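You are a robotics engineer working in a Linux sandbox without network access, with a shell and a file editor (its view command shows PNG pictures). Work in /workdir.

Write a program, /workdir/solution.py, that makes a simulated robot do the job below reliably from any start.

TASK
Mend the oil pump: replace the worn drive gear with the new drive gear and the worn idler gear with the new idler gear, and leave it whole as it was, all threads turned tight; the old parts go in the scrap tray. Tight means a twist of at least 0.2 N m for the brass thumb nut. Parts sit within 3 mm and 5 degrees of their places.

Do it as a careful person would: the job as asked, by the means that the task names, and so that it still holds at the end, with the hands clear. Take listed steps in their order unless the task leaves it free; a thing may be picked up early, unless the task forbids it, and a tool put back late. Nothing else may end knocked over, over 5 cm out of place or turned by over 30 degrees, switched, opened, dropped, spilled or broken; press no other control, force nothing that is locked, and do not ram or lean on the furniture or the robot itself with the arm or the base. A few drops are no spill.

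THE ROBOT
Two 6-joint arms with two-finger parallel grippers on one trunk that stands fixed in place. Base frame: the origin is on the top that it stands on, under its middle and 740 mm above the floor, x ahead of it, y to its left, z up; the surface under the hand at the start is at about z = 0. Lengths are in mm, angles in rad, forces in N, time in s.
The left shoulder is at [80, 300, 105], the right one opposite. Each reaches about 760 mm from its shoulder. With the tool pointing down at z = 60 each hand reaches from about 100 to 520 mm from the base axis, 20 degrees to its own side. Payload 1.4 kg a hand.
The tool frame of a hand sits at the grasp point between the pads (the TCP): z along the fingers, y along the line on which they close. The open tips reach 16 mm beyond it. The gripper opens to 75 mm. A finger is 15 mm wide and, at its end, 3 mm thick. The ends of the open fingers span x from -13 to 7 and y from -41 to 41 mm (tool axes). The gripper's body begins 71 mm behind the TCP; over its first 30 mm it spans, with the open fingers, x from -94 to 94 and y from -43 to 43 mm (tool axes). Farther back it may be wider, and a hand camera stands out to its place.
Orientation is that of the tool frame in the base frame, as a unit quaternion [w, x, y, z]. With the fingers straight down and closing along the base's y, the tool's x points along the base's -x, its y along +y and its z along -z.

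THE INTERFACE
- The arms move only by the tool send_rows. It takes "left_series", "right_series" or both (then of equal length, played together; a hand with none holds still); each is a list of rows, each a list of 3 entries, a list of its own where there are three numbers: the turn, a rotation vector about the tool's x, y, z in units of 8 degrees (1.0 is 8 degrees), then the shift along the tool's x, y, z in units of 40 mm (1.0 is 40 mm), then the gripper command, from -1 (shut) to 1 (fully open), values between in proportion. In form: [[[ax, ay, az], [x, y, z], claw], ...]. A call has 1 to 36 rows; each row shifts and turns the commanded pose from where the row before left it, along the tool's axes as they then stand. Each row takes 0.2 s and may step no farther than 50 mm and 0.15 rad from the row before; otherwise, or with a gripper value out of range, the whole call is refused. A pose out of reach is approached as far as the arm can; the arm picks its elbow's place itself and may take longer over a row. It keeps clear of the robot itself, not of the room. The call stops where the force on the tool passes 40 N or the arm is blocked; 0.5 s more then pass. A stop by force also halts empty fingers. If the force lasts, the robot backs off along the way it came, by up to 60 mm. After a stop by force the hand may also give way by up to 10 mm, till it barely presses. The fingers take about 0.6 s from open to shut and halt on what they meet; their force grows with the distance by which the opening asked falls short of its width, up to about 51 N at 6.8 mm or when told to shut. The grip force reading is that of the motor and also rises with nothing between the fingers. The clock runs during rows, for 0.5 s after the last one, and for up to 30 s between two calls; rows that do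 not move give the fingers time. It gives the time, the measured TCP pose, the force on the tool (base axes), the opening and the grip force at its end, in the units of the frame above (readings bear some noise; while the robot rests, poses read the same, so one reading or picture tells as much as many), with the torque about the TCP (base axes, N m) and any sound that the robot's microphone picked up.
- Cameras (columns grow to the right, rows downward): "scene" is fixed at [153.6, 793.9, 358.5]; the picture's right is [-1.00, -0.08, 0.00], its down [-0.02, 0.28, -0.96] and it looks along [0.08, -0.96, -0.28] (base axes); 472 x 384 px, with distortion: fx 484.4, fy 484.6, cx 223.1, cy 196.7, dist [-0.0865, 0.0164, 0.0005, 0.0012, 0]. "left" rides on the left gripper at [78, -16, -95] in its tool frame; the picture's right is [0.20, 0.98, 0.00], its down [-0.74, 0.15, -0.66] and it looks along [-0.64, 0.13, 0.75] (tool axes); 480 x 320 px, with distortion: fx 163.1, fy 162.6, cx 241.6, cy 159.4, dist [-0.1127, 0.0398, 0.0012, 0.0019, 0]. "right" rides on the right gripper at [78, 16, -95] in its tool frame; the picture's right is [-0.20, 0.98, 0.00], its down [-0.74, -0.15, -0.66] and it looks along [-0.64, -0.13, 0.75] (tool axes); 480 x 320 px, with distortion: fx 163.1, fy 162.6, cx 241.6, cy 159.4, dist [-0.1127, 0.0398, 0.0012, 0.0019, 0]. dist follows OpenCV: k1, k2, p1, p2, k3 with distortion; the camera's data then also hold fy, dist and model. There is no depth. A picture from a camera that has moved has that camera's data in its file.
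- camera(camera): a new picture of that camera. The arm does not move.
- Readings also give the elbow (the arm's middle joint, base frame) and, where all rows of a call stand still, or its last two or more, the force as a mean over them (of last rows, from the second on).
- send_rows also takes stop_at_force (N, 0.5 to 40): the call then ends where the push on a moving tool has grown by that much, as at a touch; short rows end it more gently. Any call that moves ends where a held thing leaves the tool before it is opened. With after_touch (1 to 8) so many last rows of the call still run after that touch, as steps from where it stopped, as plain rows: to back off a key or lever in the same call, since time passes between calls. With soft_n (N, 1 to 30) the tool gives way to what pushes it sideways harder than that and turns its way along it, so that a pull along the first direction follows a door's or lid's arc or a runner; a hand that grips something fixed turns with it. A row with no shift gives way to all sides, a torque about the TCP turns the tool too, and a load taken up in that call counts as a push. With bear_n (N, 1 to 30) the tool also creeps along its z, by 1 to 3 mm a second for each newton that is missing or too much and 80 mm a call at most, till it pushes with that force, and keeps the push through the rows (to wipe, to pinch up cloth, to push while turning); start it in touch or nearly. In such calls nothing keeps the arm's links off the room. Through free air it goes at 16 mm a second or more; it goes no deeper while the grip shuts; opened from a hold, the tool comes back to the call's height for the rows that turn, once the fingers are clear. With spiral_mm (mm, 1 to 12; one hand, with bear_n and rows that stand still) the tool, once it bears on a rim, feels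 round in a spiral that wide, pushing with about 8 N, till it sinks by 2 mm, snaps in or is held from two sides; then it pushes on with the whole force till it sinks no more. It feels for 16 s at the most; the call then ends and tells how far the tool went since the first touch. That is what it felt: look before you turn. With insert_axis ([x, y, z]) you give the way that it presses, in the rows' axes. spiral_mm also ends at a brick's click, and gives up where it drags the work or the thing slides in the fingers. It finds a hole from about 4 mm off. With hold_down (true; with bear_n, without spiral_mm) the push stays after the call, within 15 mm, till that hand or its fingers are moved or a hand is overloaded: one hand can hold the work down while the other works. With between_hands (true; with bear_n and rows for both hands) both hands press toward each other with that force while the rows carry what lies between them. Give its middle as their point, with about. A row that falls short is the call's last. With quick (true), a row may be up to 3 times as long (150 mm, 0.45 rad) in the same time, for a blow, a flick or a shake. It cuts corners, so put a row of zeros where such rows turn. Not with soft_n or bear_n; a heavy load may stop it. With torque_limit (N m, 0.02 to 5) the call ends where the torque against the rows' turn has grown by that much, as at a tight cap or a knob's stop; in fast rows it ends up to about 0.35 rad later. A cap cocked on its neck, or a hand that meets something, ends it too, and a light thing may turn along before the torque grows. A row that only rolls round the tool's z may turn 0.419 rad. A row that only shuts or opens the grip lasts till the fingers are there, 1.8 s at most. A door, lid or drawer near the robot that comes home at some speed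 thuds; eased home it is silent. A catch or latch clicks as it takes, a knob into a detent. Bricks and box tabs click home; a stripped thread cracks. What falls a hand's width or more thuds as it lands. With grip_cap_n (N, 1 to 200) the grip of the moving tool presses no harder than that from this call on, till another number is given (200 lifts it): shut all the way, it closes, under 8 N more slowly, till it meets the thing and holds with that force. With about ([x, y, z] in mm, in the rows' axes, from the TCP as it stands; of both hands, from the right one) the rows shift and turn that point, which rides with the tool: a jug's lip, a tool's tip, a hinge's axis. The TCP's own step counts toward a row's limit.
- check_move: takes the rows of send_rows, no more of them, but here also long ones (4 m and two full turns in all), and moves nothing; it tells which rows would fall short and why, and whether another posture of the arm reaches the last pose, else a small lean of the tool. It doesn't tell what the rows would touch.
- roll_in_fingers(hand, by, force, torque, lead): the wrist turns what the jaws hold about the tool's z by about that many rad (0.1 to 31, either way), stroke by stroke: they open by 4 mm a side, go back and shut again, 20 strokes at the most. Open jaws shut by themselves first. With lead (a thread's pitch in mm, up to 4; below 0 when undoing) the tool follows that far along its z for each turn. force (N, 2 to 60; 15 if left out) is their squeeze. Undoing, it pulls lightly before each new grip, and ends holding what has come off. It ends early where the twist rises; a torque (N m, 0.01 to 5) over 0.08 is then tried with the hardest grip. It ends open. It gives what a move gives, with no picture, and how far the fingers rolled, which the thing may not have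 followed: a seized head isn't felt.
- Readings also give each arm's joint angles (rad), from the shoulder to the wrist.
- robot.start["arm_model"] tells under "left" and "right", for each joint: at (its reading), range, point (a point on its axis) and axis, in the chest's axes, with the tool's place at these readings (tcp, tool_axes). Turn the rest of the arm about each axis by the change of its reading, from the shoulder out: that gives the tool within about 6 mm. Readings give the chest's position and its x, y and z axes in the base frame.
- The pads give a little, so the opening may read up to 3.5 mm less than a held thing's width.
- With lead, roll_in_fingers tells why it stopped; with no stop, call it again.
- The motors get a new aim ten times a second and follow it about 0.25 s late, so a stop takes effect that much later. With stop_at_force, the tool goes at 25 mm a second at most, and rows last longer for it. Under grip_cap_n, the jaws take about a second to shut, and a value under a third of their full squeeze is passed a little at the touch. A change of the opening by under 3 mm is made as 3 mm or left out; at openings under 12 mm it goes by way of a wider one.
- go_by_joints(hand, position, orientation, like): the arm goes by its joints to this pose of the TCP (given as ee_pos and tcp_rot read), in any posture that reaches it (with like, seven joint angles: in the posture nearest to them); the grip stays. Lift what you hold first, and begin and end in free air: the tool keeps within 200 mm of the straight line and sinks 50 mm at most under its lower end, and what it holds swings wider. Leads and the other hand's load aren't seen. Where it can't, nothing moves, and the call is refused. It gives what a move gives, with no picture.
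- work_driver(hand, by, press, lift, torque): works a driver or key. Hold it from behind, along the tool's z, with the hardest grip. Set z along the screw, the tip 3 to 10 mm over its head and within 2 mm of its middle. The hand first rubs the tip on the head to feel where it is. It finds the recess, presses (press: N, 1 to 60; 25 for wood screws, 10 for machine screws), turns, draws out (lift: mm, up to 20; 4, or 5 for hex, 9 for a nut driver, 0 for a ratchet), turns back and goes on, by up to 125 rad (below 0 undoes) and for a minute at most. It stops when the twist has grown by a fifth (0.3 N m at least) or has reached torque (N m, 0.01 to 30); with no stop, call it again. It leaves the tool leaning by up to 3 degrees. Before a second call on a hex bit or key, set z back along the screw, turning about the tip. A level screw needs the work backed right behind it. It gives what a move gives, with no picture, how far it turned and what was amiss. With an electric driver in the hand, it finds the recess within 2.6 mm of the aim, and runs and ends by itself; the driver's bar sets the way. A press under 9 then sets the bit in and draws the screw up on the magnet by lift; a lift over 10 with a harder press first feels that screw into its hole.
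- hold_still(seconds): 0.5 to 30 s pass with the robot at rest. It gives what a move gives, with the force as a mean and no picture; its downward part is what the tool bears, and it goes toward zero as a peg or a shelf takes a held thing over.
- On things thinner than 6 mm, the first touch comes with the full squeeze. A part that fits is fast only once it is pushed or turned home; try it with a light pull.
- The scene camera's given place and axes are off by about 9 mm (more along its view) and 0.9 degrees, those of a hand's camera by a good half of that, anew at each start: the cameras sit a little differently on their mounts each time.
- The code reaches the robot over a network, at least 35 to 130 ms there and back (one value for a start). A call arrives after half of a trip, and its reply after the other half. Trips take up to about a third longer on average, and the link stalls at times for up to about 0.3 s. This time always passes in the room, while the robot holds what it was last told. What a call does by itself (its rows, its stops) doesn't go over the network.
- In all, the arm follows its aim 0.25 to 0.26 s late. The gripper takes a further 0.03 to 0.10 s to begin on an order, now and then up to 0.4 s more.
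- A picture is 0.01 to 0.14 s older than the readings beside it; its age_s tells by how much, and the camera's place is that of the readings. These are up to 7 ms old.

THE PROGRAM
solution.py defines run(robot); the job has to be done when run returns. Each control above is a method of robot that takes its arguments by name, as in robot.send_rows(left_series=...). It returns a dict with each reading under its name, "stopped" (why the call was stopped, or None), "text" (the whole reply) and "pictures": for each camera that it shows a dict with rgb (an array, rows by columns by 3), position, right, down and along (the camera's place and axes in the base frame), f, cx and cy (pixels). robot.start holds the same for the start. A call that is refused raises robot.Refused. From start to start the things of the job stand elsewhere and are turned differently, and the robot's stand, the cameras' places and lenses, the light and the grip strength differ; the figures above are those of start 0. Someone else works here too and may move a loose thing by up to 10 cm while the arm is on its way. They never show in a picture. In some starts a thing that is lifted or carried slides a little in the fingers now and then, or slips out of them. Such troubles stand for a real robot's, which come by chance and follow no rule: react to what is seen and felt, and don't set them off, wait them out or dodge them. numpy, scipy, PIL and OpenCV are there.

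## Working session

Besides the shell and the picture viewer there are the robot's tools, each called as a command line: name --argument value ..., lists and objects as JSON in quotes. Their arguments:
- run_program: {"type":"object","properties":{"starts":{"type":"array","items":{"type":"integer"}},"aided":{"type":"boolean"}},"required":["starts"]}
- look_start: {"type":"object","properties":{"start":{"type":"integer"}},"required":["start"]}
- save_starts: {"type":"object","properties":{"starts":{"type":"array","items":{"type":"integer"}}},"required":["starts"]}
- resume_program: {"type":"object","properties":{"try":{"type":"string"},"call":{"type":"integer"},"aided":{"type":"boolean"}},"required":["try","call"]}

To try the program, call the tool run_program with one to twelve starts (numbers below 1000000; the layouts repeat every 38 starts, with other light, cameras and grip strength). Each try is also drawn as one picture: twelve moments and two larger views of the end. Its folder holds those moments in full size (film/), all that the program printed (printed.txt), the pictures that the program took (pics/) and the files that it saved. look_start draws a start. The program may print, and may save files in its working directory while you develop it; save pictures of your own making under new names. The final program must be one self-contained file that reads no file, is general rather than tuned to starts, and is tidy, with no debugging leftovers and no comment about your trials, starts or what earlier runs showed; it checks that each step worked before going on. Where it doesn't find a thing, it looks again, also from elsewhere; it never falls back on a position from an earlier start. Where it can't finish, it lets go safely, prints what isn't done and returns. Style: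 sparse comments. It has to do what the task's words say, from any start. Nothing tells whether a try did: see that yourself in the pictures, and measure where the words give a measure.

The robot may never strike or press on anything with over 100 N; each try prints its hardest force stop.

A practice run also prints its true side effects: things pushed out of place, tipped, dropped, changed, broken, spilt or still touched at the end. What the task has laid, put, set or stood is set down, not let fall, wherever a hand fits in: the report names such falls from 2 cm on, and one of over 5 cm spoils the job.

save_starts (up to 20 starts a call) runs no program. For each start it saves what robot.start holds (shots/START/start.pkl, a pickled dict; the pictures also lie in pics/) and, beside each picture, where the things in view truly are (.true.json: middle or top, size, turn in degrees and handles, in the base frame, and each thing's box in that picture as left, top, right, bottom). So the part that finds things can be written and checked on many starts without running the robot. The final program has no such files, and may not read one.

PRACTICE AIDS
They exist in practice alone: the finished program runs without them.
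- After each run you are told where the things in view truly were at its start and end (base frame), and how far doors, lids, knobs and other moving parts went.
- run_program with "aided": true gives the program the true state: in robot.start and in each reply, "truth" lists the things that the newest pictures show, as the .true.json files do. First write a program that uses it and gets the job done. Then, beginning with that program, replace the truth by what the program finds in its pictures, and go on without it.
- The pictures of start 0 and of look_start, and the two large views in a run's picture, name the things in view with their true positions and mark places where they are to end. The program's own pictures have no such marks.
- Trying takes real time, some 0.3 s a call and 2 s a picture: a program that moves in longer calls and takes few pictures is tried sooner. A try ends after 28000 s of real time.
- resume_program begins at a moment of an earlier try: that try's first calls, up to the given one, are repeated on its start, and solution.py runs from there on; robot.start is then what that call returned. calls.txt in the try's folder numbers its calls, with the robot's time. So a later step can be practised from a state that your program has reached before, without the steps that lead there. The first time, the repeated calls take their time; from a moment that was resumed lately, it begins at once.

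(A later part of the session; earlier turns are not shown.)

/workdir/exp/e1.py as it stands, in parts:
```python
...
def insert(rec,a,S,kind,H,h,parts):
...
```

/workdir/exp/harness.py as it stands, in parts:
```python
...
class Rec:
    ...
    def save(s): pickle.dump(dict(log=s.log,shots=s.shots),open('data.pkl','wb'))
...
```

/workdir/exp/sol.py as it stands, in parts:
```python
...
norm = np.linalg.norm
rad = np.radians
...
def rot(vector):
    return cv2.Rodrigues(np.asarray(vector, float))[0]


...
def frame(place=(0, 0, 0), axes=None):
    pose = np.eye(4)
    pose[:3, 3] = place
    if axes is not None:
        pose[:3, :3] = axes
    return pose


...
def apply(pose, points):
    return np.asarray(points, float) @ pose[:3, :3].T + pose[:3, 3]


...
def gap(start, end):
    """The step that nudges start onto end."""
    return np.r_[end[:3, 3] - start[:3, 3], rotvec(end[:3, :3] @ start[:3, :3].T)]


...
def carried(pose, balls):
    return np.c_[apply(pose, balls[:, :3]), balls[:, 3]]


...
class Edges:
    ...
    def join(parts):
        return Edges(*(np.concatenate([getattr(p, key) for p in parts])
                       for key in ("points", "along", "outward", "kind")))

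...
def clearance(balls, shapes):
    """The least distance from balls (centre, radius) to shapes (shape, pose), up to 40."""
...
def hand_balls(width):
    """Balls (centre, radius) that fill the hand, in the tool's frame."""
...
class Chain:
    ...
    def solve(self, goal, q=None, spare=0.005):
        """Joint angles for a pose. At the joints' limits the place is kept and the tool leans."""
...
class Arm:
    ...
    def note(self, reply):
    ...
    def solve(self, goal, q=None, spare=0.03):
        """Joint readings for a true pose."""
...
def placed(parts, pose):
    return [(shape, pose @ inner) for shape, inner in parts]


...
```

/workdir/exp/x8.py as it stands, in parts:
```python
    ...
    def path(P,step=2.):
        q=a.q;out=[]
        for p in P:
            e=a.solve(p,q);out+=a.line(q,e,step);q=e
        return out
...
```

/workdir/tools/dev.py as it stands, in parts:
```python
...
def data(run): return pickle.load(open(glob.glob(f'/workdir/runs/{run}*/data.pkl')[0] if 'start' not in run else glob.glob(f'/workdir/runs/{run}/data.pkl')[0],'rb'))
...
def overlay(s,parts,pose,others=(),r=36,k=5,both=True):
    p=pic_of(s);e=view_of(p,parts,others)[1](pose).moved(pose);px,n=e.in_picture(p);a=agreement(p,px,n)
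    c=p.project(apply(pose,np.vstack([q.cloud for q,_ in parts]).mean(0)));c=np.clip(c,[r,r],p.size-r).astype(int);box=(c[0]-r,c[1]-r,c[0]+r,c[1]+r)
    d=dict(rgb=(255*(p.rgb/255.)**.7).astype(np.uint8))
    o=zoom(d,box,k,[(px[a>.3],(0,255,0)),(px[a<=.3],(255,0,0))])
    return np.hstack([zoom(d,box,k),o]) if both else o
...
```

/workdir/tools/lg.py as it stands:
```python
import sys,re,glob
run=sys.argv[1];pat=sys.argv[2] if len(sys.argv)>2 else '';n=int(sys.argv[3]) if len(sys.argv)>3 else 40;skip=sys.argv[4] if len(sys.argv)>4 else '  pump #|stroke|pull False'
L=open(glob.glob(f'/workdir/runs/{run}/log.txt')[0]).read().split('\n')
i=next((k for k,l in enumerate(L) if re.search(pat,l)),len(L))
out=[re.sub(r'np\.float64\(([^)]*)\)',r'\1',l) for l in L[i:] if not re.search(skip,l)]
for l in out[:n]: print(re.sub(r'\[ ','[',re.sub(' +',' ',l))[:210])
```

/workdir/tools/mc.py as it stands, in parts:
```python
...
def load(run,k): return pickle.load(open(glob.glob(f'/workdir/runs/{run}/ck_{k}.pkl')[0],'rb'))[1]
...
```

```bash
cd /workdir && cat > tools/pulls.py <<'E'
import sys;sys.path.insert(0,'/workdir/tools')
from dev import *
run,side,a,b=sys.argv[1],sys.argv[2],int(sys.argv[3]),int(sys.argv[4])
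d=data(run)
for n,name,k,r in d['log']:
    if a<=n<=b and side+'_ee_pos' in r:
        rows=k.get(side+'_series',[])
        print(n,name[:5],len(rows),'dz',round(-40*sum(x[1][2] for x in rows),1),r[side+'_ee_pos'],np.array(r[side+'_joint angles'])[[0,1,3,4,5,6]].round(3).tolist(),r[side+'_force'],r[side+'_width'],r['stopped'] or '')
E
python3 tools/pulls.py 045_start78 right 208 232; awk '/\[68 151\] STEP/,/\[326 843\]/' runs/045_start76/log.txt | cut -c1-150 | awk 'NR<4 || NR%9==0'
```

```text
208 send_ 8 dz -1.1 [183.4, -214.2, 112.6] [0.925, -0.56, 2.279, 1.449, 1.613, -1.998] [0.7, 0.2, -0.4] 27.0 
209 send_ 2 dz 5.3 [182.9, -215.2, 113.0] [0.925, -0.56, 2.279, 1.454, 1.613, -1.997] [-0.2, -0.9, -3.0] 27.0 
210 send_ 8 dz -3.2 [180.2, -221.0, 114.7] [0.738, -0.297, 2.129, 1.36, 1.604, -0.4] [0.6, -2.0, 0.2] 26.7 
211 send_ 8 dz -1.1 [184.8, -215.0, 114.9] [0.92, -0.56, 2.274, 1.454, 1.62, -2.009] [-0.3, -0.9, -0.9] 26.7 
212 send_ 2 dz 7.1 [184.5, -216.4, 115.5] [0.918, -0.562, 2.271, 1.463, 1.621, -2.012] [-0.5, 0.2, -1.3] 26.7 
213 send_ 8 dz -5.0 [180.7, -220.0, 112.0] [0.737, -0.291, 2.136, 1.349, 1.6, -0.401] [-0.4, -1.6, 0.2] 26.5 
214 send_ 8 dz -1.1 [184.0, -214.8, 112.5] [0.922, -0.557, 2.281, 1.449, 1.616, -2.007] [-0.2, 0.5, 0.6] 26.5 
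215 send_ 2 dz 4.8 [183.9, -215.9, 112.0] [0.922, -0.548, 2.278, 1.456, 1.618, -2.005] [-0.6, -1.1, -2.5] 26.5 
216 send_ 8 dz -2.7 [180.8, -219.9, 112.7] [0.74, -0.293, 2.135, 1.351, 1.602, -0.398] [-0.9, -1.3, 0.8] 26.5 
217 send_ 8 dz -1.1 [183.6, -214.9, 113.5] [0.929, -0.555, 2.276, 1.454, 1.62, -1.993] [-0.2, -0.7, -1.3] 26.5 
218 send_ 2 dz 5.9 [183.3, -215.3, 113.6] [0.93, -0.555, 2.274, 1.459, 1.621, -1.997] [-0.4, -0.7, -2.0] 26.5 
219 send_ 8 dz -3.8 [181.1, -219.3, 111.1] [0.738, -0.291, 2.14, 1.344, 1.599, -0.4] [-0.9, -1.2, -0.1] 26.5 
220 send_ 8 dz -1.1 [183.5, -214.7, 112.3] [0.922, -0.56, 2.281, 1.45, 1.613, -2.007] [-0.4, 0.5, -1.2] 26.5 
221 send_ 2 dz 4.8 [182.9, -215.4, 112.6] [0.923, -0.56, 2.281, 1.456, 1.613, -2.005] [-0.1, -0.7, -2.2] 26.5 
222 send_ 8 dz -2.7 [181.4, -219.0, 111.9] [0.735, -0.284, 2.133, 1.349, 1.595, -0.405] [-1.2, -1.2, 0.3] 26.7 
223 send_ 8 dz -1.1 [183.5, -214.4, 111.7] [0.925, -0.555, 2.281, 1.447, 1.611, -1.993] [0.8, -0.8, -0.4] 26.7 
224 send_ 2 dz 4.2 [182.5, -214.8, 111.5] [0.93, -0.553, 2.281, 1.45, 1.614, -1.99] [1.5, -1.2, -1.5] 26.7 
225 send_ 8 dz -2.1 [181.3, -219.6, 112.7] [0.742, -0.29, 2.133, 1.349, 1.604, -0.4] [-0.9, -2.6, -0.5] 26.7 
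226 send_ 8 dz -1.1 [183.3, -214.3, 111.9] [0.922, -0.56, 2.283, 1.447, 1.611, -2.004] [1.4, -0.3, -1.4] 26.7 
227 send_ 2 dz 4.4 [183.0, -215.3, 111.9] [0.92, -0.559, 2.283, 1.45, 1.611, -2.002] [-0.1, -0.6, -2.1] 26.7 
228 send_ 8 dz -2.3 [181.6, -218.7, 112.5] [0.737, -0.281, 2.128, 1.353, 1.599, -0.396] [-1.9, -1.5, 0.1] 27.0 
229 send_ 8 dz -1.1 [183.3, -214.7, 112.2] [0.915, -0.56, 2.281, 1.45, 1.606, -2.014] [-1.8, 0.2, 0.2] 27.0 
230 send_ 2 dz 4.6 [182.5, -215.6, 112.1] [0.913, -0.56, 2.281, 1.456, 1.604, -2.018] [-1.2, 0.1, -2.6] 27.0 
231 send_ 8 dz -2.5 [180.7, -220.7, 112.5] [0.738, -0.29, 2.135, 1.353, 1.602, -0.398] [-1.0, -2.5, -0.5] 26.7 
232 send_ 8 dz -1.1 [184.5, -214.8, 113.1] [0.918, -0.559, 2.278, 1.449, 1.616, -2.002] [0.4, -0.6, -1.3] 26.7 
[68 151] STEP unscrew a thumb nut
[68 151]   strokes left [-3. -2.]
[68 151]   strokes right [-0.9  2.7]
[83 188]    stroke end -0.1 [-0.9 -1.   0.8] grip 51.1 26.9 z 88.3 T[270.0, -38.0] z88.0 y-164.0 t0
[101 246]   pull False 113.1 [-1.7 -2.1 -8.1]
[113 280]    stroke end -0.01 [-0.4 -1.  -2.5] grip 50.9 26.9 z 95.5 T[270.0, -38.0] z96.0 y166.0 t1
[128 320]   pull False 114.4 [-0.6 -0.8 -2.1]
[140 352]    stroke end -0.05 [-1.3  0.1 -0.9] grip 51.2 26.3 z 95.5 T[270.0, -38.0] z95.0 y-117.0 t1
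[155 393]   pull False 113.2 [-0.1  2.  -1.1]
[167 425]    stroke end -0.03 [-0.9  0.8 -0.1] grip 51.1 26.3 z 95.5 T[270.0, -38.0] z95.0 y128.0 t2
[182 465]   pull False 112.6 [-1.2  3.6 -0.6]
[194 497]    stroke end -0.01 [-0.5  1.6 -0.5] grip 50.9 26.9 z 95.5 T[270.0, -38.0] z95.0 y-107.0 t3
[209 538]   pull False 112.7 [0.4 2.7 0.5]
[221 571]    stroke end 0.0 [-0.5  2.4 -0.3] grip 50.9 26.9 z 95.5 T[270.0, -38.0] z94.0 y-35.0 t3
[236 611]   pull False 112.4 [-0.1  3.7  0.3]
[248 644]    stroke end -0.02 [ 0.2  3.5 -0.7] grip 51.0 26.9 z 95.5 T[270.0, -38.0] z94.0 y-42.0 t5
[263 684]   pull False 112.9 [0.5 4.1 0.1]
[275 716]    stroke end -0.03 [0.6 5.  0.5] grip 50.7 27.2 z 95.5 T[270.0, -38.0] z94.0 y-132.0 t6
[290 758]   pull False 112.1 [-0.1  3.3  1.4]
[302 791]    stroke end -0.03 [0.4 4.8 0.4] grip 51.4 26.3 z 95.5 T[270.0, -38.0] z95.0 y66.0 t7
[315 829] PRINT Trying to unscrew a thumb nut: the fingers did not close on the nut
```

```bash
cd /workdir && cat > tools/pulls.py <<'E'
import sys;sys.path.insert(0,'/workdir/tools')
from mc import *
from dev import data
run,side,a,b=sys.argv[1],sys.argv[2],int(sys.argv[3]),int(sys.argv[4])
d=data(run);j=load(run,2);arm=j.arms[side=='right'];aim=None
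print('trim',(arm.trim*1e3).round(1),'err',(arm.errors*1e3).round(0))
for n,name,k,r in d['log']:
    if name=='go_by_joints' and k['hand']==side:
        w,x,y,z=k['orientation'];aim=frame(k['position'],Rotation.from_quat([x,y,z,w]).as_matrix())
    if aim is None: continue
    for t,s,g in k.get(side+'_series',[]): aim=aim@frame(np.array(s)*40,rot(np.array(t)*rad(8)))
    if a<=n<=b and side+'_ee_pos' in r:
        arm.note(r);qa=arm.chain.solve(aim,arm.q,-.1)
        print(n,name[:5],len(k.get(side+'_series',[])),'aim-act',(aim[:3,3]-r[side+'_ee_pos']).round(1),((qa-arm.q)*1e3).round(0),'z',r[side+'_ee_pos'][2],r[side+'_force'],r[side+'_width'],r['stopped'] or '')
E
python3 tools/pulls.py 045_start78 right 208 219;python3 tools/pulls.py 045_start78 right 108 113; python3 tools/pulls.py 045_start76 right 105 120;python3 tools/pulls.py 045_start76 right 398 402
```

```text
trim [[-0.   1.1 -1.7 -0.4  3.9  3.9]
 [-3.5 -1.3 -3.3 -5.2 -5.6 -3.8]] err [ 28.  -4.  12. -52. -30.  82.]
208 send_ 8 aim-act [0.8 0.1 6.5] [ -5.  13. -31.  29.   0. -22.] z 112.6 [0.7, 0.2, -0.4] 27.0 
209 send_ 2 aim-act [ 0.3  0.3 11.4] [ -1.  16. -53.  45.  -1.   1.] z 113.0 [-0.2, -0.9, -3.0] 27.0 
210 send_ 8 aim-act [7.5 8.8 6.2] [ -5.  19. -44.  -4. -10.  18.] z 114.7 [0.6, -2.0, 0.2] 26.7 
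211 send_ 8 aim-act [-0.6  0.9  4.2] [  0.  13. -25.  23.  -6. -11.] z 114.9 [-0.3, -0.9, -0.9] 26.7 
212 send_ 2 aim-act [ 0.1  0.6 10.8] [ -0.  17. -52.  43.  -3.   3.] z 115.5 [-0.5, 0.2, -1.3] 26.7 
213 send_ 8 aim-act [7.  7.8 8.9] [ -4.  12. -50.   7.  -6.  19.] z 112.0 [-0.4, -1.6, 0.2] 26.5 
214 send_ 8 aim-act [0.2 0.7 6.6] [ -2.   9. -32.  28.  -3. -13.] z 112.5 [-0.2, 0.5, 0.6] 26.5 
215 send_ 2 aim-act [-0.1  0.4 12. ] [ -2.   7. -52.  45.  -4.  -1.] z 112.0 [-0.6, -1.1, -2.5] 26.5 
216 send_ 8 aim-act [6.9 7.7 8.2] [ -6.  13. -49.   5.  -8.  17.] z 112.7 [-0.9, -1.3, 0.8] 26.5 
217 send_ 8 aim-act [0.6 0.8 5.6] [ -8.   8. -28.  23.  -6. -25.] z 113.5 [-0.2, -0.7, -1.3] 26.5 
218 send_ 2 aim-act [ 0.2 -0.3 11.5] [ -3.  15. -53.  47.  -2.   2.] z 113.6 [-0.4, -0.7, -2.0] 26.5 
219 send_ 8 aim-act [6.6 7.1 9.8] [ -4.  12. -54.  13.  -5.  19.] z 111.1 [-0.9, -1.2, -0.1] 26.5 
trim [[-0.   1.1 -1.7 -0.4  3.9  3.9]
 [-3.5 -1.3 -3.3 -5.2 -5.6 -3.8]] err [ 28.  -4.  12. -52. -30.  82.]
108 send_ 12 aim-act [-5.4 -6.3 -2. ] [-10. -14.  24.  13. -15.  14.] z 116.9 [0.3, 0.8, 0.2] 26.5 
109 send_ 13 aim-act [-1.7  2.  -3.6] [ -2.   6.   4.  -5. -19. -30.] z 122.0 [-1.3, -1.6, 1.2] 26.2 
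110 send_ 3 aim-act [ 0.3  0.5 12.3] [ -2.  -1. -49.  45.  -3.   4.] z 122.7 [1.2, -2.9, -11.7] 26.2 
111 send_ 12 aim-act [-5.6 -5.5 -2.1] [ -6.  -8.  18.  18. -15.  24.] z 117.7 [-0.6, 0.4, 1.3] 26.7 
112 send_ 13 aim-act [-1.3  1.2 -3.6] [ -5.   3.   8.  -8. -18. -25.] z 122.7 [-0.3, 0.9, 1.9] 26.7 
113 send_ 3 aim-act [0.4 0.7 4.1] [ -2.  -1. -16.  12.  -3.   1.] z 131.8 [-0.2, -1.0, -2.1] 26.7 
trim [[-0.4  0.5 -4.5 -1.3  3.4  2.5]
 [-3.1 -1.9 -2.9  2.4 -4.5 -3.7]] err [ 15.  -6.   7. -11.  15.  15.]
105 send_ 13 aim-act [ 5.  -1.1  4.1] [ -2. -17.   1.  -8.  19.  37.] z 115.8 [-1.1, 1.0, 1.2] 26.3 
106 send_ 13 aim-act [0.6 0.9 0.9] [  2.  14. -21.  20.   5. -20.] z 115.2 [-0.3, -0.7, -0.3] 26.3 
107 send_ 3 aim-act [-0.4 -0.2 12.5] [  1.   1. -52.  52.   1.   1.] z 115.9 [-1.2, -1.7, -8.5] 26.3 
108 send_ 13 aim-act [ 5.2 -1.6  4.3] [ -4. -18.   3.  -7.  20.  42.] z 116.3 [-1.1, 1.2, 0.6] 26.6 
109 send_ 13 aim-act [-0.4  1.2  1. ] [  4.  13. -20.  20.   2. -13.] z 115.8 [0.2, -0.2, -0.3] 26.6 
110 send_ 3 aim-act [-0.5  0.4 11.3] [  1.   1. -46.  45.  -1.   1.] z 117.7 [-0.9, 0.0, -1.8] 26.6 
111 send_ 13 aim-act [ 5.  -1.5  4.6] [ -2. -14.  -4.  -1.  20.  37.] z 116.1 [-0.3, 1.8, 1.2] 26.9 
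112 send_ 13 aim-act [0.  0.8 1.6] [  2.   8. -16.  17.   1. -18.] z 115.3 [-0.2, -0.3, 2.0] 26.9 
113 send_ 3 aim-act [-0.3  0.4 11.3] [  1.   2. -46.  45.  -0.   2.] z 117.3 [-0.4, -1.0, -2.5] 26.9 
114 send_ 13 aim-act [ 4.7 -1.3  4.8] [ -2. -16.  -2.  -2.  21.  39.] z 115.9 [-0.4, 0.0, 0.2] 26.6 
115 send_ 13 aim-act [0.2 0.9 1.7] [  3.   9. -17.  18.   5. -14.] z 115.2 [-0.2, -1.1, 1.5] 26.3 
116 send_ 3 aim-act [-0.4  0.4 11.6] [  2.   0. -46.  44.   1.   2.] z 116.9 [-0.6, -0.7, -1.7] 26.3 
117 send_ 13 aim-act [ 4.7 -1.1  4.8] [ -3. -11.  -8.   3.  18.  34.] z 115.9 [-0.9, 1.8, 0.4] 26.3 
118 send_ 13 aim-act [0.5 0.8 1.7] [  3.  15. -25.  25.   7. -14.] z 115.2 [-0.1, 0.3, 0.7] 26.3 
119 send_ 3 aim-act [-0.4  0.3 12.8] [  2.   0. -51.  50.   1.   0.] z 115.6 [-0.3, -0.5, -2.4] 26.3 
120 send_ 13 aim-act [ 4.9 -1.4  5.8] [ -2. -13. -10.   6.  22.  43.] z 114.9 [-1.6, 1.7, 1.1] 26.6 
trim [[-0.4  0.5 -4.5 -1.3  3.4  2.5]
 [-3.1 -1.9 -2.9  2.4 -4.5 -3.7]] err [ 15.  -6.   7. -11.  15.  15.]
398 send_ 13 aim-act [-0.3  1.8  0. ] [  1.  -1.  -1.   2.  -9. -28.] z 115.5 [-1.7, -0.8, 0.2] 26.3 
399 send_ 3 aim-act [ 0.2 -0.4 13.5] [ -2.  -1. -53.  53.  -2.   0.] z 115.8 [-2.7, -2.2, -10.6] 26.3 
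400 send_ 13 aim-act [-7.2 -8.5  0.2] [ -9. -16.  10.  35.  17.  22.] z 115.0 [-0.2, 3.0, 1.0] 26.9 
401 send_ 13 aim-act [0.1 1.2 1.2] [ -3.   0.  -8.   6. -10. -16.] z 115.0 [1.2, -0.9, -0.5] 26.9 
402 send_ 3 aim-act [0.3 0.6 6. ] [ -0.  -1. -25.  21.  -2.  -3.] z 122.7 [-0.1, -1.1, -2.5] 26.9 
```

```bash
cd /workdir && python3 - <<'E'
import sys;sys.path.insert(0,'/workdir/tools')
from dev import *
import collections
for run,a,b in (('045_start78',135,421),('045_start76',80,315)):
    d=data(run);c=collections.Counter()
    for n,name,k,r in d['log']:
        if a<=n<=b:
            t=' | '.join(l for l in r['text'].split('\n') if not l.startswith(('left_','right_','chest','time_s')))
            c[re.sub(r'[-\d.]+','#',t)[:300]]+=1
    for k,v in c.most_common(6): print(v,k)
    for n,name,k,r in d['log']:
        if n in (208,209,210) and '78' in run: print(n,{a:(np.round([x[0]+x[1]+[x[2]] for x in b],2) if 'series' in a else b) for a,b in k.items()})
print(d['log'][110][3]['text'])
E
python3 tools/pulls.py 045_start78 right 134 420 | awk 'NR<12 || NR%24==0'
```

```text
285 right joints allow a turn about the tool's z of: [#, #]
1 right joints allow a turn about the tool's z of: [#, #] | heard: thud | stops so far: #, the hardest at # N | stopped in row # (right hand): the force on the tool passed its limit at # N (the readings are from after the stop); the commanded pose is now the measured one
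1 stops so far: #, the hardest at # N
208 {'right_series': array([[ 0.19,  0.26, -2.5 ,  0.26, -0.06, -0.15, -1.  ],
       [-0.13,  0.17, -2.16,  0.11,  0.09,  0.19, -1.  ],
       [ 0.05,  0.01, -2.15, -0.02, -0.03,  0.01, -1.  ],
       [ 0.03,  0.01, -2.15, -0.03, -0.02,  0.01, -1.  ],
       [ 0.02,  0.  , -2.15, -0.03, -0.01,  0.02, -1.  ],
       [ 0.1 , -0.28, -2.04, -0.16, -0.01,  0.07, -1.  ],
       [-0.  , -0.  ,  0.  ,  0.  ,  0.  ,  0.  , -1.  ],
       [ 0.13,  0.21,  0.07,  0.15, -0.17, -0.12, -1.  ]]), 'quick': True}
209 {'right_series': array([[-0.01, -0.01,  0.13, -0.02,  0.02, -0.03, -1.  ],
       [ 0.  ,  0.  ,  0.  ,  0.  ,  0.01, -0.1 , -1.  ]])}
210 {'right_series': array([[ 0.  ,  0.  ,  0.  ,  0.  ,  0.  ,  0.  ,  0.09],
       [ 0.17,  0.21,  2.52,  0.19, -0.2 ,  0.02,  0.09],
       [-0.04,  0.  ,  2.68,  0.08,  0.04,  0.01,  0.09],
       [-0.04,  0.01,  2.58,  0.03,  0.03,  0.01,  0.09],
       [-0.04,  0.03,  2.58,  0.04,  0.03,  0.01,  0.09],
       [-0.27, -0.12,  2.58, -0.07,  0.15,  0.03,  0.09],
       [-0.  , -0.  , -0.  ,  0.  ,  0.  ,  0.  ,  0.09],
       [ 0.  ,  0.  ,  0.  ,  0.  ,  0.  ,  0.  , -1.  ]]), 'quick': True}
236 right joints allow a turn about the tool's z of: [#, #]
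time_s: 275.1
left_ee_pos: [186.2, 426.6, 170.1]
left_tcp_rot: [0.003, -0.384, 0.924, 0.0]
left_force: [-0.4, 0.0, 0.8]
left_mean force: [-0.31, 0.18, 0.08]
left_torque: [-0.01, 0.0, 0.01]
left_width: 75.0
left_grip_force: 0.1
left_joint angles: [-0.789, -0.178, 0.0, 1.806, 1.508, 1.569, -0.002]
left_elbow: [41.0, 281.1, 364.9]
right_ee_pos: [270.8, -38.5, 116.1]
right_tcp_rot: [-0.01, 0.431, 0.903, 0.008]
right_force: [-0.3, 1.8, 1.2]
right_mean force: [-0.09, 1.77, 0.87]
right_torque: [0.11, -0.23, 0.04]
right_width: 26.9
right_grip_force: 51.0
right_joint angles: [0.749, 0.211, 0.0, 1.63, 1.293, 1.548, 1.641]
right_elbow: [114.9, -249.1, 362.7]
right joints allow a turn about the tool's z of: [0.349, -3.84]
chest position: [-0.2, -0.2, 105.0]
chest axes: [[1.0, 0.0, 0.0], [0.0, 1.0, 0.0], [0.0, 0.0, 1.0]]
trim [[-0.   1.1 -1.7 -0.4  3.9  3.9]
 [-3.5 -1.3 -3.3 -5.2 -5.6 -3.8]] err [ 28.  -4.  12. -52. -30.  82.]
135 send_ 1 aim-act [1.3 0.8 1.6] [-5.  2. -9.  2. -2.  1.] z 110.4 [2.3, -0.8, 0.3] 26.7 
136 send_ 5 aim-act [-0.2  0.8  1.8] [  4.  -1.  -8.   9.   1. -20.] z 108.8 [0.3, -1.6, 1.3] 26.5 
137 send_ 8 aim-act [7.4 9.5 2.6] [  3.  12. -27. -23.  -4.  30.] z 110.2 [0.4, -2.1, 0.8] 26.7 
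138 send_ 8 aim-act [-1.3  1.3  1.7] [  4.   1.  -9.  11.  -7. -20.] z 109.3 [-0.3, -0.7, 0.2] 26.5 
139 send_ 8 aim-act [5.9 6.7 3.5] [  1.   2. -22. -16.   2.  34.] z 109.7 [0.6, -4.1, -0.5] 26.7 
140 send_ 8 aim-act [1.4 0.2 2.6] [ -2.   1. -10.   9.   7. -29.] z 108.8 [0.2, -1.0, 0.2] 26.7 
141 send_ 8 aim-act [6.6 8.5 1.6] [ -4.  10. -22. -24.  -8.  28.] z 111.9 [0.4, -2.9, 1.1] 26.7 
142 send_ 8 aim-act [-0.2  0.6  1.3] [ -1.   1.  -6.   9.  -1. -27.] z 110.4 [0.0, -2.1, 0.5] 26.7 
143 send_ 8 aim-act [7.  8.7 2. ] [ -1.  11. -23. -25.  -4.  33.] z 111.9 [0.2, -3.2, -0.2] 26.5 
156 send_ 8 aim-act [ 0.9 -0.   3.3] [ -5.  -1. -14.  14.   2. -30.] z 110.9 [-1.2, -1.1, 0.5] 26.5 
180 send_ 8 aim-act [6.8 8.2 6. ] [ -3.  11. -39.  -6.  -6.  27.] z 113.6 [-0.1, -2.8, -0.4] 26.7 
204 send_ 8 aim-act [7.  7.8 7.2] [-10.  14. -46.   2. -13.  13.] z 113.7 [-1.1, 0.1, -0.5] 26.7 
228 send_ 8 aim-act [6.1 6.5 8.4] [ -3.   2. -42.   4.  -4.  15.] z 112.5 [-1.9, -1.5, 0.1] 27.0 
252 send_ 8 aim-act [ 6.9  7.7 10.6] [-10.  12. -58.  14. -12.  14.] z 110.3 [-0.5, -2.0, -0.7] 27.0 
276 send_ 8 aim-act [ 6.6  7.1 13. ] [ -6.  10. -66.  24.  -6.  18.] z 107.9 [-1.0, -2.5, -0.2] 26.7 
300 send_ 8 aim-act [ 6.4  6.4 14.4] [ -4.   6. -68.  31.  -5.  13.] z 106.5 [-1.0, -1.9, -0.1] 26.2 
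324 send_ 8 aim-act [ 7.   7.7 15.6] [ -6.  12. -77.  35.  -8.  12.] z 105.3 [-0.7, -1.9, 1.0] 25.9 
348 send_ 8 aim-act [ 7.3  7.8 17.6] [ -7.   9. -84.  42.  -9.  12.] z 103.3 [-0.1, -2.4, 0.1] 25.7 
372 send_ 8 aim-act [ 7.   7.4 19.9] [ -8.   5. -90.  50.  -9.  11.] z 101.0 [-0.5, -1.9, 0.5] 25.4 
396 send_ 8 aim-act [ 7.3  7.9 21.2] [ -2.   9. -98.  56.  -5.  13.] z 99.7 [0.0, -2.3, -0.2] 25.4 
420 send_ 8 aim-act [ 2.6  4.8 23. ] [-195.  279. -256.  -39.  -38. 1599.] z 97.9 [-0.2, -0.4, 1.2] 40.5 stopped in row 1 (right hand): the force on the tool passed its limit at 40 N (the readings are from after the stop); the commanded pose is now the measured one
```

```bash
cd /workdir && python3 tools/pulls.py 045_start76 right 78 315 | awk 'NR<32 || NR%24==0' | cut -c1-120; grep -B1 -A0 go_by runs/045_start76/calls.txt | head -12
```

```text
trim [[-0.4  0.5 -4.5 -1.3  3.4  2.5]
 [-3.1 -1.9 -2.9  2.4 -4.5 -3.7]] err [ 15.  -6.   7. -11.  15.  15.]
78 send_ 3 aim-act [1.7 0.9 2.1] [-3. -3. -6. -3.  0.  0.] z 108.1 [-0.4, -0.4, 0.5] 40.9 
80 send_ 1 aim-act [2.1 0.8 2.1] [-3. -4. -6. -3.  0.  0.] z 108.1 [-1.0, -2.3, 0.3] 26.6 
81 send_ 8 aim-act [0.7 0.5 0.8] [ -2.   0.  -4.   6.  -1. -34.] z 107.4 [-1.3, -1.8, 0.0] 26.6 
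82 send_ 13 aim-act [ 5.5 -1.9  3.2] [ -7. -21.  12. -18.  16.  31.] z 109.5 [-0.5, 1.6, 0.9] 26.9 
83 send_ 13 aim-act [ 0.3  0.7 -0.3] [  2.   6.  -7.   8.   3. -28.] z 109.3 [-0.9, -1.0, 0.8] 26.9 
84 send_ 13 aim-act [ 5.1 -1.6  3.9] [ -4. -25.  13. -18.  18.  35.] z 109.6 [-2.1, 0.2, 0.5] 26.6 
85 send_ 13 aim-act [0.5 1.1 0.3] [  2.   2.  -3.   4.   5. -27.] z 109.4 [-1.4, -2.7, -0.4] 26.6 
86 send_ 13 aim-act [ 5.2 -1.3  3.5] [ -4. -23.  12. -19.  18.  30.] z 110.7 [-1.1, 3.0, 1.6] 26.6 
87 send_ 13 aim-act [0.5 1.1 0.1] [  2.   4.  -5.   5.   4. -28.] z 110.3 [-2.5, -1.9, 0.6] 26.3 
88 send_ 13 aim-act [ 5.2 -1.6  3.2] [ -4. -19.   7. -12.  19.  39.] z 111.7 [-1.9, 2.1, 0.1] 26.3 
89 send_ 13 aim-act [0.1 1.  0.1] [  2.   4.  -5.   6.   3. -25.] z 111.0 [-0.7, -3.3, -0.1] 26.3 
90 send_ 13 aim-act [ 4.8 -1.   2.9] [ -3. -20.  10. -15.  16.  34.] z 112.7 [-0.9, 2.0, 1.6] 26.9 
91 send_ 13 aim-act [1.1 0.7 0. ] [  1.   6.  -6.   6.   6. -24.] z 111.8 [0.1, -2.0, -0.3] 26.9 
92 send_ 13 aim-act [ 5.3 -1.7  4. ] [ -6. -20.   7. -12.  17.  37.] z 112.3 [-1.0, 1.1, 0.1] 26.6 
93 send_ 13 aim-act [0.6 0.9 0.1] [  2.   9. -11.  11.   5. -22.] z 112.4 [-1.4, -2.3, -0.8] 26.6 
94 send_ 13 aim-act [ 4.8 -0.9  4.2] [ -2. -19.   5. -10.  18.  38.] z 112.8 [-1.3, 0.7, 1.3] 26.3 
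95 send_ 13 aim-act [0.4 1.1 0.7] [  2.   7. -12.  12.   5. -23.] z 112.6 [-1.8, -0.7, 0.3] 26.3 
96 send_ 13 aim-act [ 5.4 -1.9  4.1] [ -7. -20.   6. -12.  17.  29.] z 113.7 [-1.0, 2.2, 0.3] 26.6 
97 send_ 13 aim-act [-0.   1.2  0.8] [  4.  10. -15.  15.   4. -20.] z 113.2 [-1.5, -1.6, 0.4] 26.3 
98 send_ 3 aim-act [-0.7  0.2 12.9] [  1.   1. -53.  53.  -1.   0.] z 113.7 [-1.5, -2.0, -7.9] 26.3 
99 send_ 13 aim-act [ 4.9 -1.4  4.6] [ -5. -24.   8. -13.  16.  40.] z 113.9 [-1.8, 1.1, 0.7] 26.3 
100 send_ 13 aim-act [0.7 0.8 1.1] [  2.   7. -12.  12.   7. -22.] z 113.6 [-0.7, -2.0, -0.2] 26.3 
101 send_ 3 aim-act [-0.6  0.1 12.8] [  2.   1. -53.  53.   0.   1.] z 114.0 [-1.7, -2.1, -8.1] 26.3 
102 send_ 13 aim-act [ 4.1 -0.3  3.9] [  1. -20.   5. -11.  19.  45.] z 115.3 [-0.3, 0.4, 0.9] 26.6 
103 send_ 13 aim-act [1.1 0.7 0.7] [  3.  12. -15.  14.  10. -17.] z 114.7 [-2.1, 0.0, 0.0] 26.3 
104 send_ 3 aim-act [-0.1 -0.1 13. ] [  1.   1. -52.  52.   1.  -0.] z 115.2 [-1.2, -0.4, -7.7] 26.3 
105 send_ 13 aim-act [ 5.  -1.1  4.1] [ -2. -17.   1.  -8.  19.  37.] z 115.8 [-1.1, 1.0, 1.2] 26.3 
106 send_ 13 aim-act [0.6 0.9 0.9] [  2.  14. -21.  20.   5. -20.] z 115.2 [-0.3, -0.7, -0.3] 26.3 
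107 send_ 3 aim-act [-0.4 -0.2 12.5] [  1.   1. -52.  52.   1.   1.] z 115.9 [-1.2, -1.7, -8.5] 26.3 
124 send_ 13 aim-act [0.3 0.6 1.3] [  2.  19. -29.  29.   5. -15.] z 115.6 [0.0, -0.8, 0.7] 26.3 
148 send_ 13 aim-act [-0.4  1.6  2.9] [  7.  21. -37.  35.   7.  -7.] z 114.0 [-0.3, 0.1, 0.4] 26.9 
172 send_ 13 aim-act [0.4 1.2 3.7] [  8.  24. -42.  40.  14.  -3.] z 113.2 [-0.5, 0.3, 1.1] 26.9 
196 send_ 13 aim-act [1.4 1.2 3.7] [  8.  37. -58.  53.  21.   4.] z 113.2 [-0.6, -0.2, 0.0] 26.9 
220 send_ 13 aim-act [3.  0.6 3.3] [  8.  37. -54.  48.  29.   8.] z 113.6 [-1.8, 1.0, 0.6] 26.9 
244 send_ 13 aim-act [1.8 1.3 5.1] [ 12.  39. -64.  58.  28.  13.] z 111.8 [-1.3, 0.8, 0.5] 26.3 
268 send_ 13 aim-act [ 5.6 -0.1  3.9] [ 10.  54. -76.  64.  47.  22.] z 113.0 [-1.2, 1.4, 0.0] 26.3 
292 send_ 13 aim-act [5.3 0.9 3.9] [ 11.  65. -89.  76.  44.  28.] z 113.0 [-2.4, 0.2, -0.2] 26.3 
72 170.6 s camera
73 171.5 s go_by_joints
--
320 837.4 s camera
321 838.3 s go_by_joints
--
369 936.2 s camera
370 937.1 s go_by_joints
--
408 1036.7 s send_rows
409 1037.5 s go_by_joints
--
```

```bash
cd /workdir && cat > /tmp/drift.py <<'E'
import sys;sys.path.insert(0,'/workdir/tools')
from mc import *
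from dev import data
def integ(mode,t,s):
    t,s=np.array(t),np.array(s)
    if mode.startswith('r'): t,s=t.round(int(mode[1])),s.round(int(mode[1]))
    if mode.startswith('d'): e=float(mode[1:]);t=t*(np.abs(t)>e);s=s*(np.abs(s)>e)
    if mode.startswith('n'): e=float(mode[1:]);t=t*(norm(t)>e);s=s*(norm(s)>e)
    R=rot(t*rad(8));s=s*40
    if mode=='post': return frame(R@s,R)
    return frame(s,R)
for run,marks in (('045_start78',(138,228,324,396)),('045_start76',(83,124,196,292))):
    d=data(run)
    for mode in ('plain','r2','r3','d.005','d.01','n.01','n.02','n.05'):
        aim=None;out=[]
        for n,name,k,r in d['log']:
            if name=='go_by_joints' and k['hand']=='right':
                w,x,y,z=k['orientation'];aim=frame(k['position'],Rotation.from_quat([x,y,z,w]).as_matrix())
            if aim is None: continue
            for t,s,g in k.get('right_series',[]): aim=aim@integ(mode,t,s)
            if n-(1 if '78' in run and n>200 else 0) in marks:
                w,x,y,z=r['right_tcp_rot'];out.append((gap(frame(r['right_ee_pos'],Rotation.from_quat([x,y,z,w]).as_matrix()),aim)*[1,1,1,1e3,1e3,1e3]).round(0).astype(int))
        print(run,mode,*out)
E
python3 /tmp/drift.py
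```

```text
045_start78 plain [-1  1  2  1  8 25] [  1   1   7 -12  -1  11] [ 0  0 14  0  2 19] [ 0  0 19 -5  4 23]
045_start78 r2 [-2  0  1 -1 11 28] [-24 -25  14  -7  32  54] [-45 -50  25  29  50  75] [-59 -62  28  46  63  78]
045_start78 r3 [-1  1  2  1  7 25] [  3   1   5 -10  -9  14] [  3   2   9   4 -10  24] [ 4  2 13  1 -9 29]
045_start78 d.005 [-1  1  2  2  9 26] [ 0  1 15  5 21 10] [-3  1 27 30 39 12] [-5  4 35 34 54  2]
045_start78 d.01 [-1  1  2  5 11 23] [ 7  4 36 49 41  6] [  7  11  65 133  81   6] [  8  13  87 184 110  -5]
045_start78 n.01 [-1  1  2  1  8 25] [  1   1   7 -12  -1  11] [ 0  0 14  0  2 19] [ 0  0 19 -5  4 23]
045_start78 n.02 [-1  1  2  5  5 26] [ 1  1  7 -8 -4 12] [ 0  0 14  4 -1 19] [ 0  0 19 -1  1 24]
045_start78 n.05 [-2 -1  7  5  5 26] [-10 -25 108  -8  -4  12] [  5 -28 206   4  -1  19] [ 15 -35 275  -1   1  24]
045_start76 plain [ 0  1  0 -8  2 30] [  0   1   1 -19   6  18] [  1   1   4 -39   1   4] [  5   1   4 -69  -9 -16]
045_start76 r2 [ 0  0 -1 -9  6 23] [ -5 -15  -6 -30  27 -82] [ -16  -35  -26  -80   26 -219] [ -32  -67  -63 -141   16 -410]
045_start76 r3 [ 0  1  0 -8  2 30] [  0   1   2 -21   4  20] [  0   2   4 -43  -4  11] [  3   2   4 -75 -18  -2]
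045_start76 d.005 [ 0  0  0 -8  4 30] [ -5 -10 -11  -9  18  18] [-12 -28 -30 -17  16   4] [-17 -56 -60 -27   7 -17]
045_start76 d.01 [-1  0  0 -5 -1 30] [-14 -17   9  21   0  17] [-29 -38  19  65  -2   2] [-45 -71  26 124  -8 -24]
045_start76 n.01 [ 0  0  0 -8  2 30] [ -1 -11  -4 -18   6  18] [ -2 -28 -10 -32  -4   4] [ -1 -51 -21 -49 -21 -17]
045_start76 n.02 [ 1 -4  0 -8  2 30] [  9 -47  12 -18   6  18] [  20 -115   30  -32   -4    4] [  36 -205   50  -49  -21  -17]
045_start76 n.05 [  0  -2   0 -13   6  32] [ -8 -23  19 -23  10  20] [-19 -61  44 -37   0   6] [ -32 -111   74  -54  -18  -15]
```

```bash
cd /workdir && python3 tools/lg.py 045_start76 "STEP find" 14 | cut -c1-200; grep -n "SOUND\|STOP" runs/045_start76/log.txt | cut -c1-200; python3 - <<'E'
import sys;sys.path.insert(0,'/workdir/tools')
from dev import *
d=data('045_start76');last=None
for n,name,k,r in d['log']:
    for t in r.get('truth',[]):
        if t['name']=='new drive gear' and (t['centre'],t['tilt'])!=last and n<480:
            last=t['centre'],t['tilt'];print(n,name,last,r.get('left_ee_pos'),r.get('right_ee_pos'))
E
```

```text
[0 0] STEP find the pump, the tray and the new gears
[57 124] judge #21 new drive gear [188. -228. 0.] 1 0.3s spare 0.15 [0.34 0.34 0.71] [192. -232. 18.] tilt 3 [-0.28 -0.32 -0.04 -0.19]
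[57 124] judge #21 new idler gear [188. -228. 0.] 1 0.3s spare 0.29 [0.38 0.41 0.72] [192. -232. 18.] tilt 3 [-0.28 -0.32 -0.04 -0.19]
[68 151] judge #24 new drive gear [236. 292. 0.] 1 0.4s spare -0.15 [0.1 -0.01 0.1 ] [240. 290. 15.] tilt 4 [-0.19 -0.43 -0.41 -0.33]
[68 151] judge #24 new drive gear [236. 292. 0.] 12 10.7s spare 0.14 [0.46 0.48 0.41] [238. 292. 16.] tilt 90 [0.58 -0.67 -0.14 -0.32]
[68 151] sort False [array([0.58, -0.67, -0.14, -0.32]), array([-0.28, -0.32, -0.04, -0.19])]
[68 151] STEP unscrew a thumb nut
[80 179] closed thumb nut 26.6 [-0.8 -0.3 -0.6]
[315 829] PRINT Trying to unscrew a thumb nut: the fingers did not close on the nut
[326 843] PRINT Trying to unscrew a thumb nut: the fingers did not close on the thumb nut
[334 855] search_pump #32 thumb nut lost 0.10 T[270.0, -162.0] z87.0 y-90.0 t0
[357 911] judge #39 thumb nut [272. -160. 83.] 2 0.2s spare 0.40 [0.89 0.53 0.9 0.53 0.93 0.56 0.89 0.88 0.93] [271. -160. 96.] tilt 1 [2.45 1.79 2.45 1.79]
[366 928] judge #42 thumb nut [412. 4. 0.] 2 0.2s spare 0.23 [0.76 0.5 0.68 0.54 0.75 0.55 0.76 0.68 0.76] [409. 1. 15.] tilt 2 [1.97 1.74 1.97 1.74]
[366 928] judge #42 thumb nut [412. 4. 0.] 11 2.4s spare 0.34 [0.88 0.71 0.92 0.59 0.87 0.58 0.88 0.92 0.87] [410. 4. 15.] tilt 45 [2.48 2.02 2.48 2.02]
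1 send_rows ([261.0, 268.0, 34.0], 0) [248.3, 299.5, 160.1] [401.0, -292.7, 122.4]
59 send_rows ([242.0, 283.0, 19.0], 90) [225.3, 305.1, 111.5] [186.5, -428.4, 169.4]
```

```bash
cd /workdir && python3 - <<'E'
import sys;sys.path.insert(0,'/workdir/tools')
from dev import *
d=data('045_start76')
for n,name,k,r in d['log'][:62]:
    t=[(t['centre'],t['tilt']) for t in r.get('truth',[]) if t['name']=='new drive gear']
    if n<12 or n>44 or t: print(n,name[:4],r['time_s'] if 'time_s' in r else '',t,r.get('left_ee_pos'),r.get('left_force'),'SOUND' if 'heard' in r['text'] else '')
E
```

```text
1 send 2.0 [([261.0, 268.0, 34.0], 0)] [248.3, 299.5, 160.1] [0.0, -0.3, 0.0] 
2 send 4.0 [([261.0, 268.0, 34.0], 0)] [248.5, 299.4, 160.1] [0.3, 0.6, 0.2] 
3 send 4.8 [([261.0, 268.0, 34.0], 0)] [248.5, 299.4, 160.1] [-1.0, 0.4, 0.0] 
4 came  [([261.0, 268.0, 34.0], 0)] None None 
5 send 5.9 [([261.0, 268.0, 34.0], 0)] [248.5, 299.6, 160.1] [-0.1, -0.3, -0.5] 
6 came  [([261.0, 268.0, 34.0], 0)] None None 
7 send 7.0 [([261.0, 268.0, 34.0], 0)] [248.6, 299.6, 160.1] [0.3, -0.1, -0.7] 
8 came  [([261.0, 268.0, 34.0], 0)] None None 
9 send 10.6 [([261.0, 268.0, 34.0], 0)] [187.7, 429.4, 169.6] [-0.4, 1.0, -0.4] 
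10 send 11.3 [([261.0, 268.0, 34.0], 0)] [187.7, 429.4, 169.6] [0.1, 1.1, -0.5] 
11 came  [([261.0, 268.0, 34.0], 0)] None None 
12 send 12.4 [([261.0, 268.0, 34.0], 0)] [187.7, 429.3, 169.6] [-0.1, 1.2, 0.1] 
13 came  [([261.0, 268.0, 34.0], 0)] None None 
14 send 13.6 [([261.0, 268.0, 34.0], 0)] [187.7, 429.3, 169.6] [0.2, 0.0, 0.2] 
15 came  [([261.0, 268.0, 34.0], 0)] None None 
16 send 17.0 [([261.0, 268.0, 34.0], 0)] [187.7, 429.2, 169.7] [0.7, 1.4, -0.4] 
17 send 18.3 [([261.0, 268.0, 34.0], 0)] [187.7, 429.2, 169.7] [0.4, 0.6, 0.2] 
18 send 22.4 [([261.0, 268.0, 34.0], 0)] [214.7, 304.3, 159.2] [-0.8, 0.1, -0.5] 
19 came  [([261.0, 268.0, 34.0], 0)] None None 
20 send 27.9 [([261.0, 268.0, 34.0], 0)] [228.9, 301.0, 155.7] [-0.2, -0.7, -0.7] 
21 came  [([261.0, 268.0, 34.0], 0)] None None 
22 send 34.5 [([261.0, 268.0, 34.0], 0)] [226.7, 245.7, 158.7] [-0.7, 0.9, -1.1] 
23 came  [([261.0, 268.0, 34.0], 0)] None None 
24 send 38.0 [([261.0, 268.0, 34.0], 0)] [231.0, 169.7, 160.4] [1.2, -0.3, 0.1] 
25 came  [([261.0, 268.0, 34.0], 0)] None None 
26 send 41.6 [([261.0, 268.0, 34.0], 0)] [188.8, 109.6, 158.7] [0.1, -0.4, -0.4] 
27 came  [([261.0, 268.0, 34.0], 0)] None None 
28 send 49.1 [([261.0, 268.0, 34.0], 0)] [258.0, 90.0, 158.7] [-1.1, 0.3, -0.9] 
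29 came  [([261.0, 268.0, 34.0], 0)] None None 
30 send 53.5 [([261.0, 268.0, 34.0], 0)] [185.8, 426.5, 169.1] [-0.4, 0.2, -0.4] 
31 send 54.7 [([261.0, 268.0, 34.0], 0)] [186.1, 426.3, 169.2] [-0.1, -0.7, -0.7] 
32 send 58.8 [([261.0, 268.0, 34.0], 0)] [186.2, 426.4, 169.3] [-0.2, -0.2, -0.5] 
33 came  [([261.0, 268.0, 34.0], 0)] None None 
34 send 64.3 [([261.0, 268.0, 34.0], 0)] [186.5, 426.5, 169.6] [-0.3, -0.4, 0.0] 
35 came  [([261.0, 268.0, 34.0], 0)] None None 
36 send 70.8 [([261.0, 268.0, 34.0], 0)] [186.6, 426.6, 169.8] [-0.5, 0.0, -0.3] 
37 came  [([261.0, 268.0, 34.0], 0)] None None 
38 send 74.0 [([261.0, 268.0, 34.0], 0)] [186.6, 426.6, 169.8] [-0.4, -0.2, -0.4] 
39 came  [([261.0, 268.0, 34.0], 0)] None None 
40 send 77.5 [([261.0, 268.0, 34.0], 0)] [186.7, 426.6, 169.9] [-1.2, 0.4, -0.3] 
41 came  [([261.0, 268.0, 34.0], 0)] None None 
42 send 84.7 [([261.0, 268.0, 34.0], 0)] [186.8, 426.7, 170.1] [0.3, 0.6, -0.6] 
43 came  [([261.0, 268.0, 34.0], 0)] None None 
44 send 94.7 [([261.0, 268.0, 34.0], 0)] [186.7, 426.9, 170.1] [0.3, 0.7, -1.0] 
45 send 95.5 [([261.0, 268.0, 34.0], 0)] [186.7, 426.9, 170.2] [0.8, 0.2, -0.2] 
46 came  [([261.0, 268.0, 34.0], 0)] None None 
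47 send 105.5 [([261.0, 268.0, 34.0], 0)] [186.8, 426.9, 170.3] [-0.2, -0.3, 0.0] 
48 send 106.3 [([261.0, 268.0, 34.0], 0)] [186.8, 426.9, 170.3] [0.6, -0.1, 0.1] 
49 send 107.1 [([261.0, 268.0, 34.0], 0)] [186.8, 426.9, 170.3] [-0.7, 0.3, 0.1] 
50 came  [([261.0, 268.0, 34.0], 0)] None None 
51 send 115.5 [([261.0, 268.0, 34.0], 0)] [186.9, 426.9, 170.4] [0.8, 0.7, 0.0] 
52 send 119.3 [([261.0, 268.0, 34.0], 0)] [186.9, 426.9, 170.5] [0.4, 0.0, -0.4] 
53 send 120.1 [([261.0, 268.0, 34.0], 0)] [186.9, 426.9, 170.5] [0.4, -0.1, 0.0] 
54 came  [([261.0, 268.0, 34.0], 0)] None None 
55 send 123.7 [([261.0, 268.0, 34.0], 0)] [186.9, 426.9, 170.5] [-0.1, 0.4, 0.1] 
56 send 124.5 [([261.0, 268.0, 34.0], 0)] [186.9, 426.9, 170.5] [0.0, 0.6, -0.2] 
57 came  [([261.0, 268.0, 34.0], 0)] None None 
58 send 130.7 [([261.0, 268.0, 34.0], 0)] [187.0, 426.9, 170.6] [0.2, -0.1, -0.3] 
59 send 135.7 [([242.0, 283.0, 19.0], 90)] [225.3, 305.1, 111.5] [-0.3, -0.4, -0.2] 
60 send 136.5 [([242.0, 283.0, 19.0], 90)] [225.3, 305.1, 111.5] [-0.1, 0.1, -0.5] 
61 came  [([242.0, 283.0, 19.0], 90)] None None 
62 send 144.8 [([242.0, 283.0, 19.0], 90)] [212.9, 236.2, 112.1] [1.3, -0.1, 0.7] 
```

```bash
cd /workdir && python3 - <<'E'
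import sys;sys.path.insert(0,'/workdir/tools')
from dev import *
d=data('045_start76');r=d['log'][57][3];w,x,y,z=r['left_tcp_rot'];aim=frame(r['left_ee_pos'],Rotation.from_quat([x,y,z,w]).as_matrix())
n,name,k,r=d['log'][58]
for t,s,g in k['left_series']:
    aim=aim@frame(np.array(s)*40,rot(np.array(t)*rad(8)));b=carried(aim,hand_balls(75));print(aim[:3,3].round(0),(b[:,2]-b[:,3]).min().round(0),round(clearance(b,placed(GEARS['drive'],frame([261,268,0])))),end=' | ')
E
grep -h "not where it was" runs/0[34]*/printed.txt | sed 's/.*: the//' | sort | uniq -c
```

```text
[187. 428. 168.] 152.0 40 | [187. 428. 168.] 152.0 40 | [196. 433. 171.] 155.0 40 | [192. 438. 171.] 155.0 40 | [189. 443. 171.] 155.0 40 | [187. 447. 171.] 155.0 40 | [185. 453. 171.] 155.0 40 | [184. 458. 171.] 155.0 40 | [184. 463. 171.] 155.0 40 | [184. 469. 171.] 154.0 40 | [185. 474. 171.] 154.0 40 | [200. 441. 159.] 143.0 40 | [214. 414. 149.] 133.0 40 | [224. 386. 140.] 123.0 40 | [230. 358. 130.] 113.0 40 | [232. 329. 120.] 103.0 40 | [229. 300. 110.] 93.0 40 | [229. 300. 110.] 93.0 40 | [229. 300. 110.] 93.0 40 | [229. 300. 110.] 93.0 40 | [225. 305. 112.] 94.0 40 |       1  cover is not where it was
      5  new drive gear is not where it was
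      6  new idler gear is not where it was
     27  thumb nut is not where it was
      7  worn drive gear is not where it was
      2  worn idler gear is not where it was
```

```bash
cd /workdir && python3 - <<'E'
import sys;sys.path.insert(0,'/workdir/tools')
from dev import *
d=data('045_start76');ims=[]
for i,k in ((69,70),(70,71),(71,71),(84,85),(85,86),(86,86)):
    s=d['shots'][i];pose=[p for n,_,p,*_ in d['shots'][k]['things'] if n=='new drive gear'][0]
    ims.append(overlay(s,GEARS['drive'],pose,r=70,k=3,both=False));print(i,s['tool'][:3,3],s['q'],apply(inv(s['tool'])@pose,45.7*UP))
from PIL import Image
Image.fromarray(np.vstack([np.hstack(ims[:3]),np.hstack(ims[3:])])).save('view/a.png')
for n,name,k,r in d['log'][476:492]:
    if 'left_ee_pos' in r: print(n,name[:4],r['left_ee_pos'],r['left_force'],[(t['centre']) for t in r.get('truth',[]) if t['name']=='new drive gear'])
E
```

```text
69 [254.72 272.83  68.7 ] [ 0.39  0.37  1.87  1.47  1.76 -0.35] [-26.67  -8.04  49.72]
70 [246.92 270.97  43.42] [ 0.4   0.4   1.93  1.38  1.75 -0.33] [-18.63  -7.53  31.18]
71 [241.68 267.25  26.13] [ 0.43  0.46  1.96  1.33  1.75 -0.32] [-10.34  -0.99  15.99]
84 [217.84 272.84  64.63] [ 0.45  0.36  1.98  1.48  1.75 -0.27] [-34.62   5.58  40.75]
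85 [224.39 274.87  41.53] [ 0.42  0.44  1.99  1.41  1.75 -0.28] [-16.8    2.54  23.34]
86 [224.41 277.47  31.88] [ 0.42  0.52  1.97  1.41  1.77 -0.28] [-13.     0.97  13.88]
477 send [249.4, 272.0, 71.1] [-1.6, 0.4, 0.4] [[242.0, 283.0, 19.0]]
479 go_b [249.4, 271.9, 71.1] [0.2, -0.3, 0.1] [[242.0, 283.0, 19.0]]
480 send [241.6, 269.9, 46.5] [-0.8, 1.6, -0.1] [[232.0, 274.0, 19.0]]
482 send [234.1, 267.0, 26.7] [0.2, 2.5, 7.5] [[220.0, 276.0, 18.0]]
483 send [236.7, 267.0, 28.1] [0.1, 1.0, 3.5] [[221.0, 278.0, 18.0]]
484 send [236.4, 266.7, 27.9] [1.5, 2.8, 8.0] [[221.0, 278.0, 18.0]]
485 send [236.2, 266.5, 28.1] [-0.5, 2.6, 6.9] [[221.0, 278.0, 18.0]]
486 send [236.1, 266.5, 27.6] [-0.6, 4.0, 10.4] [[221.0, 278.0, 18.0]]
487 send [236.0, 266.2, 28.1] [-0.2, 3.2, 7.0] [[221.0, 278.0, 18.0]]
488 send [236.0, 266.2, 27.8] [-0.9, 3.8, 10.9] [[221.0, 278.0, 18.0]]
489 send [235.9, 265.8, 29.1] [0.5, 2.6, 8.3] [[221.0, 278.0, 18.0]]
490 send [236.1, 265.8, 28.8] [0.0, 4.2, 13.9] [[221.0, 278.0, 18.0]]
492 send [239.2, 267.9, 29.0] [1.9, 3.6, 13.0] [[221.0, 278.0, 18.0]]
```

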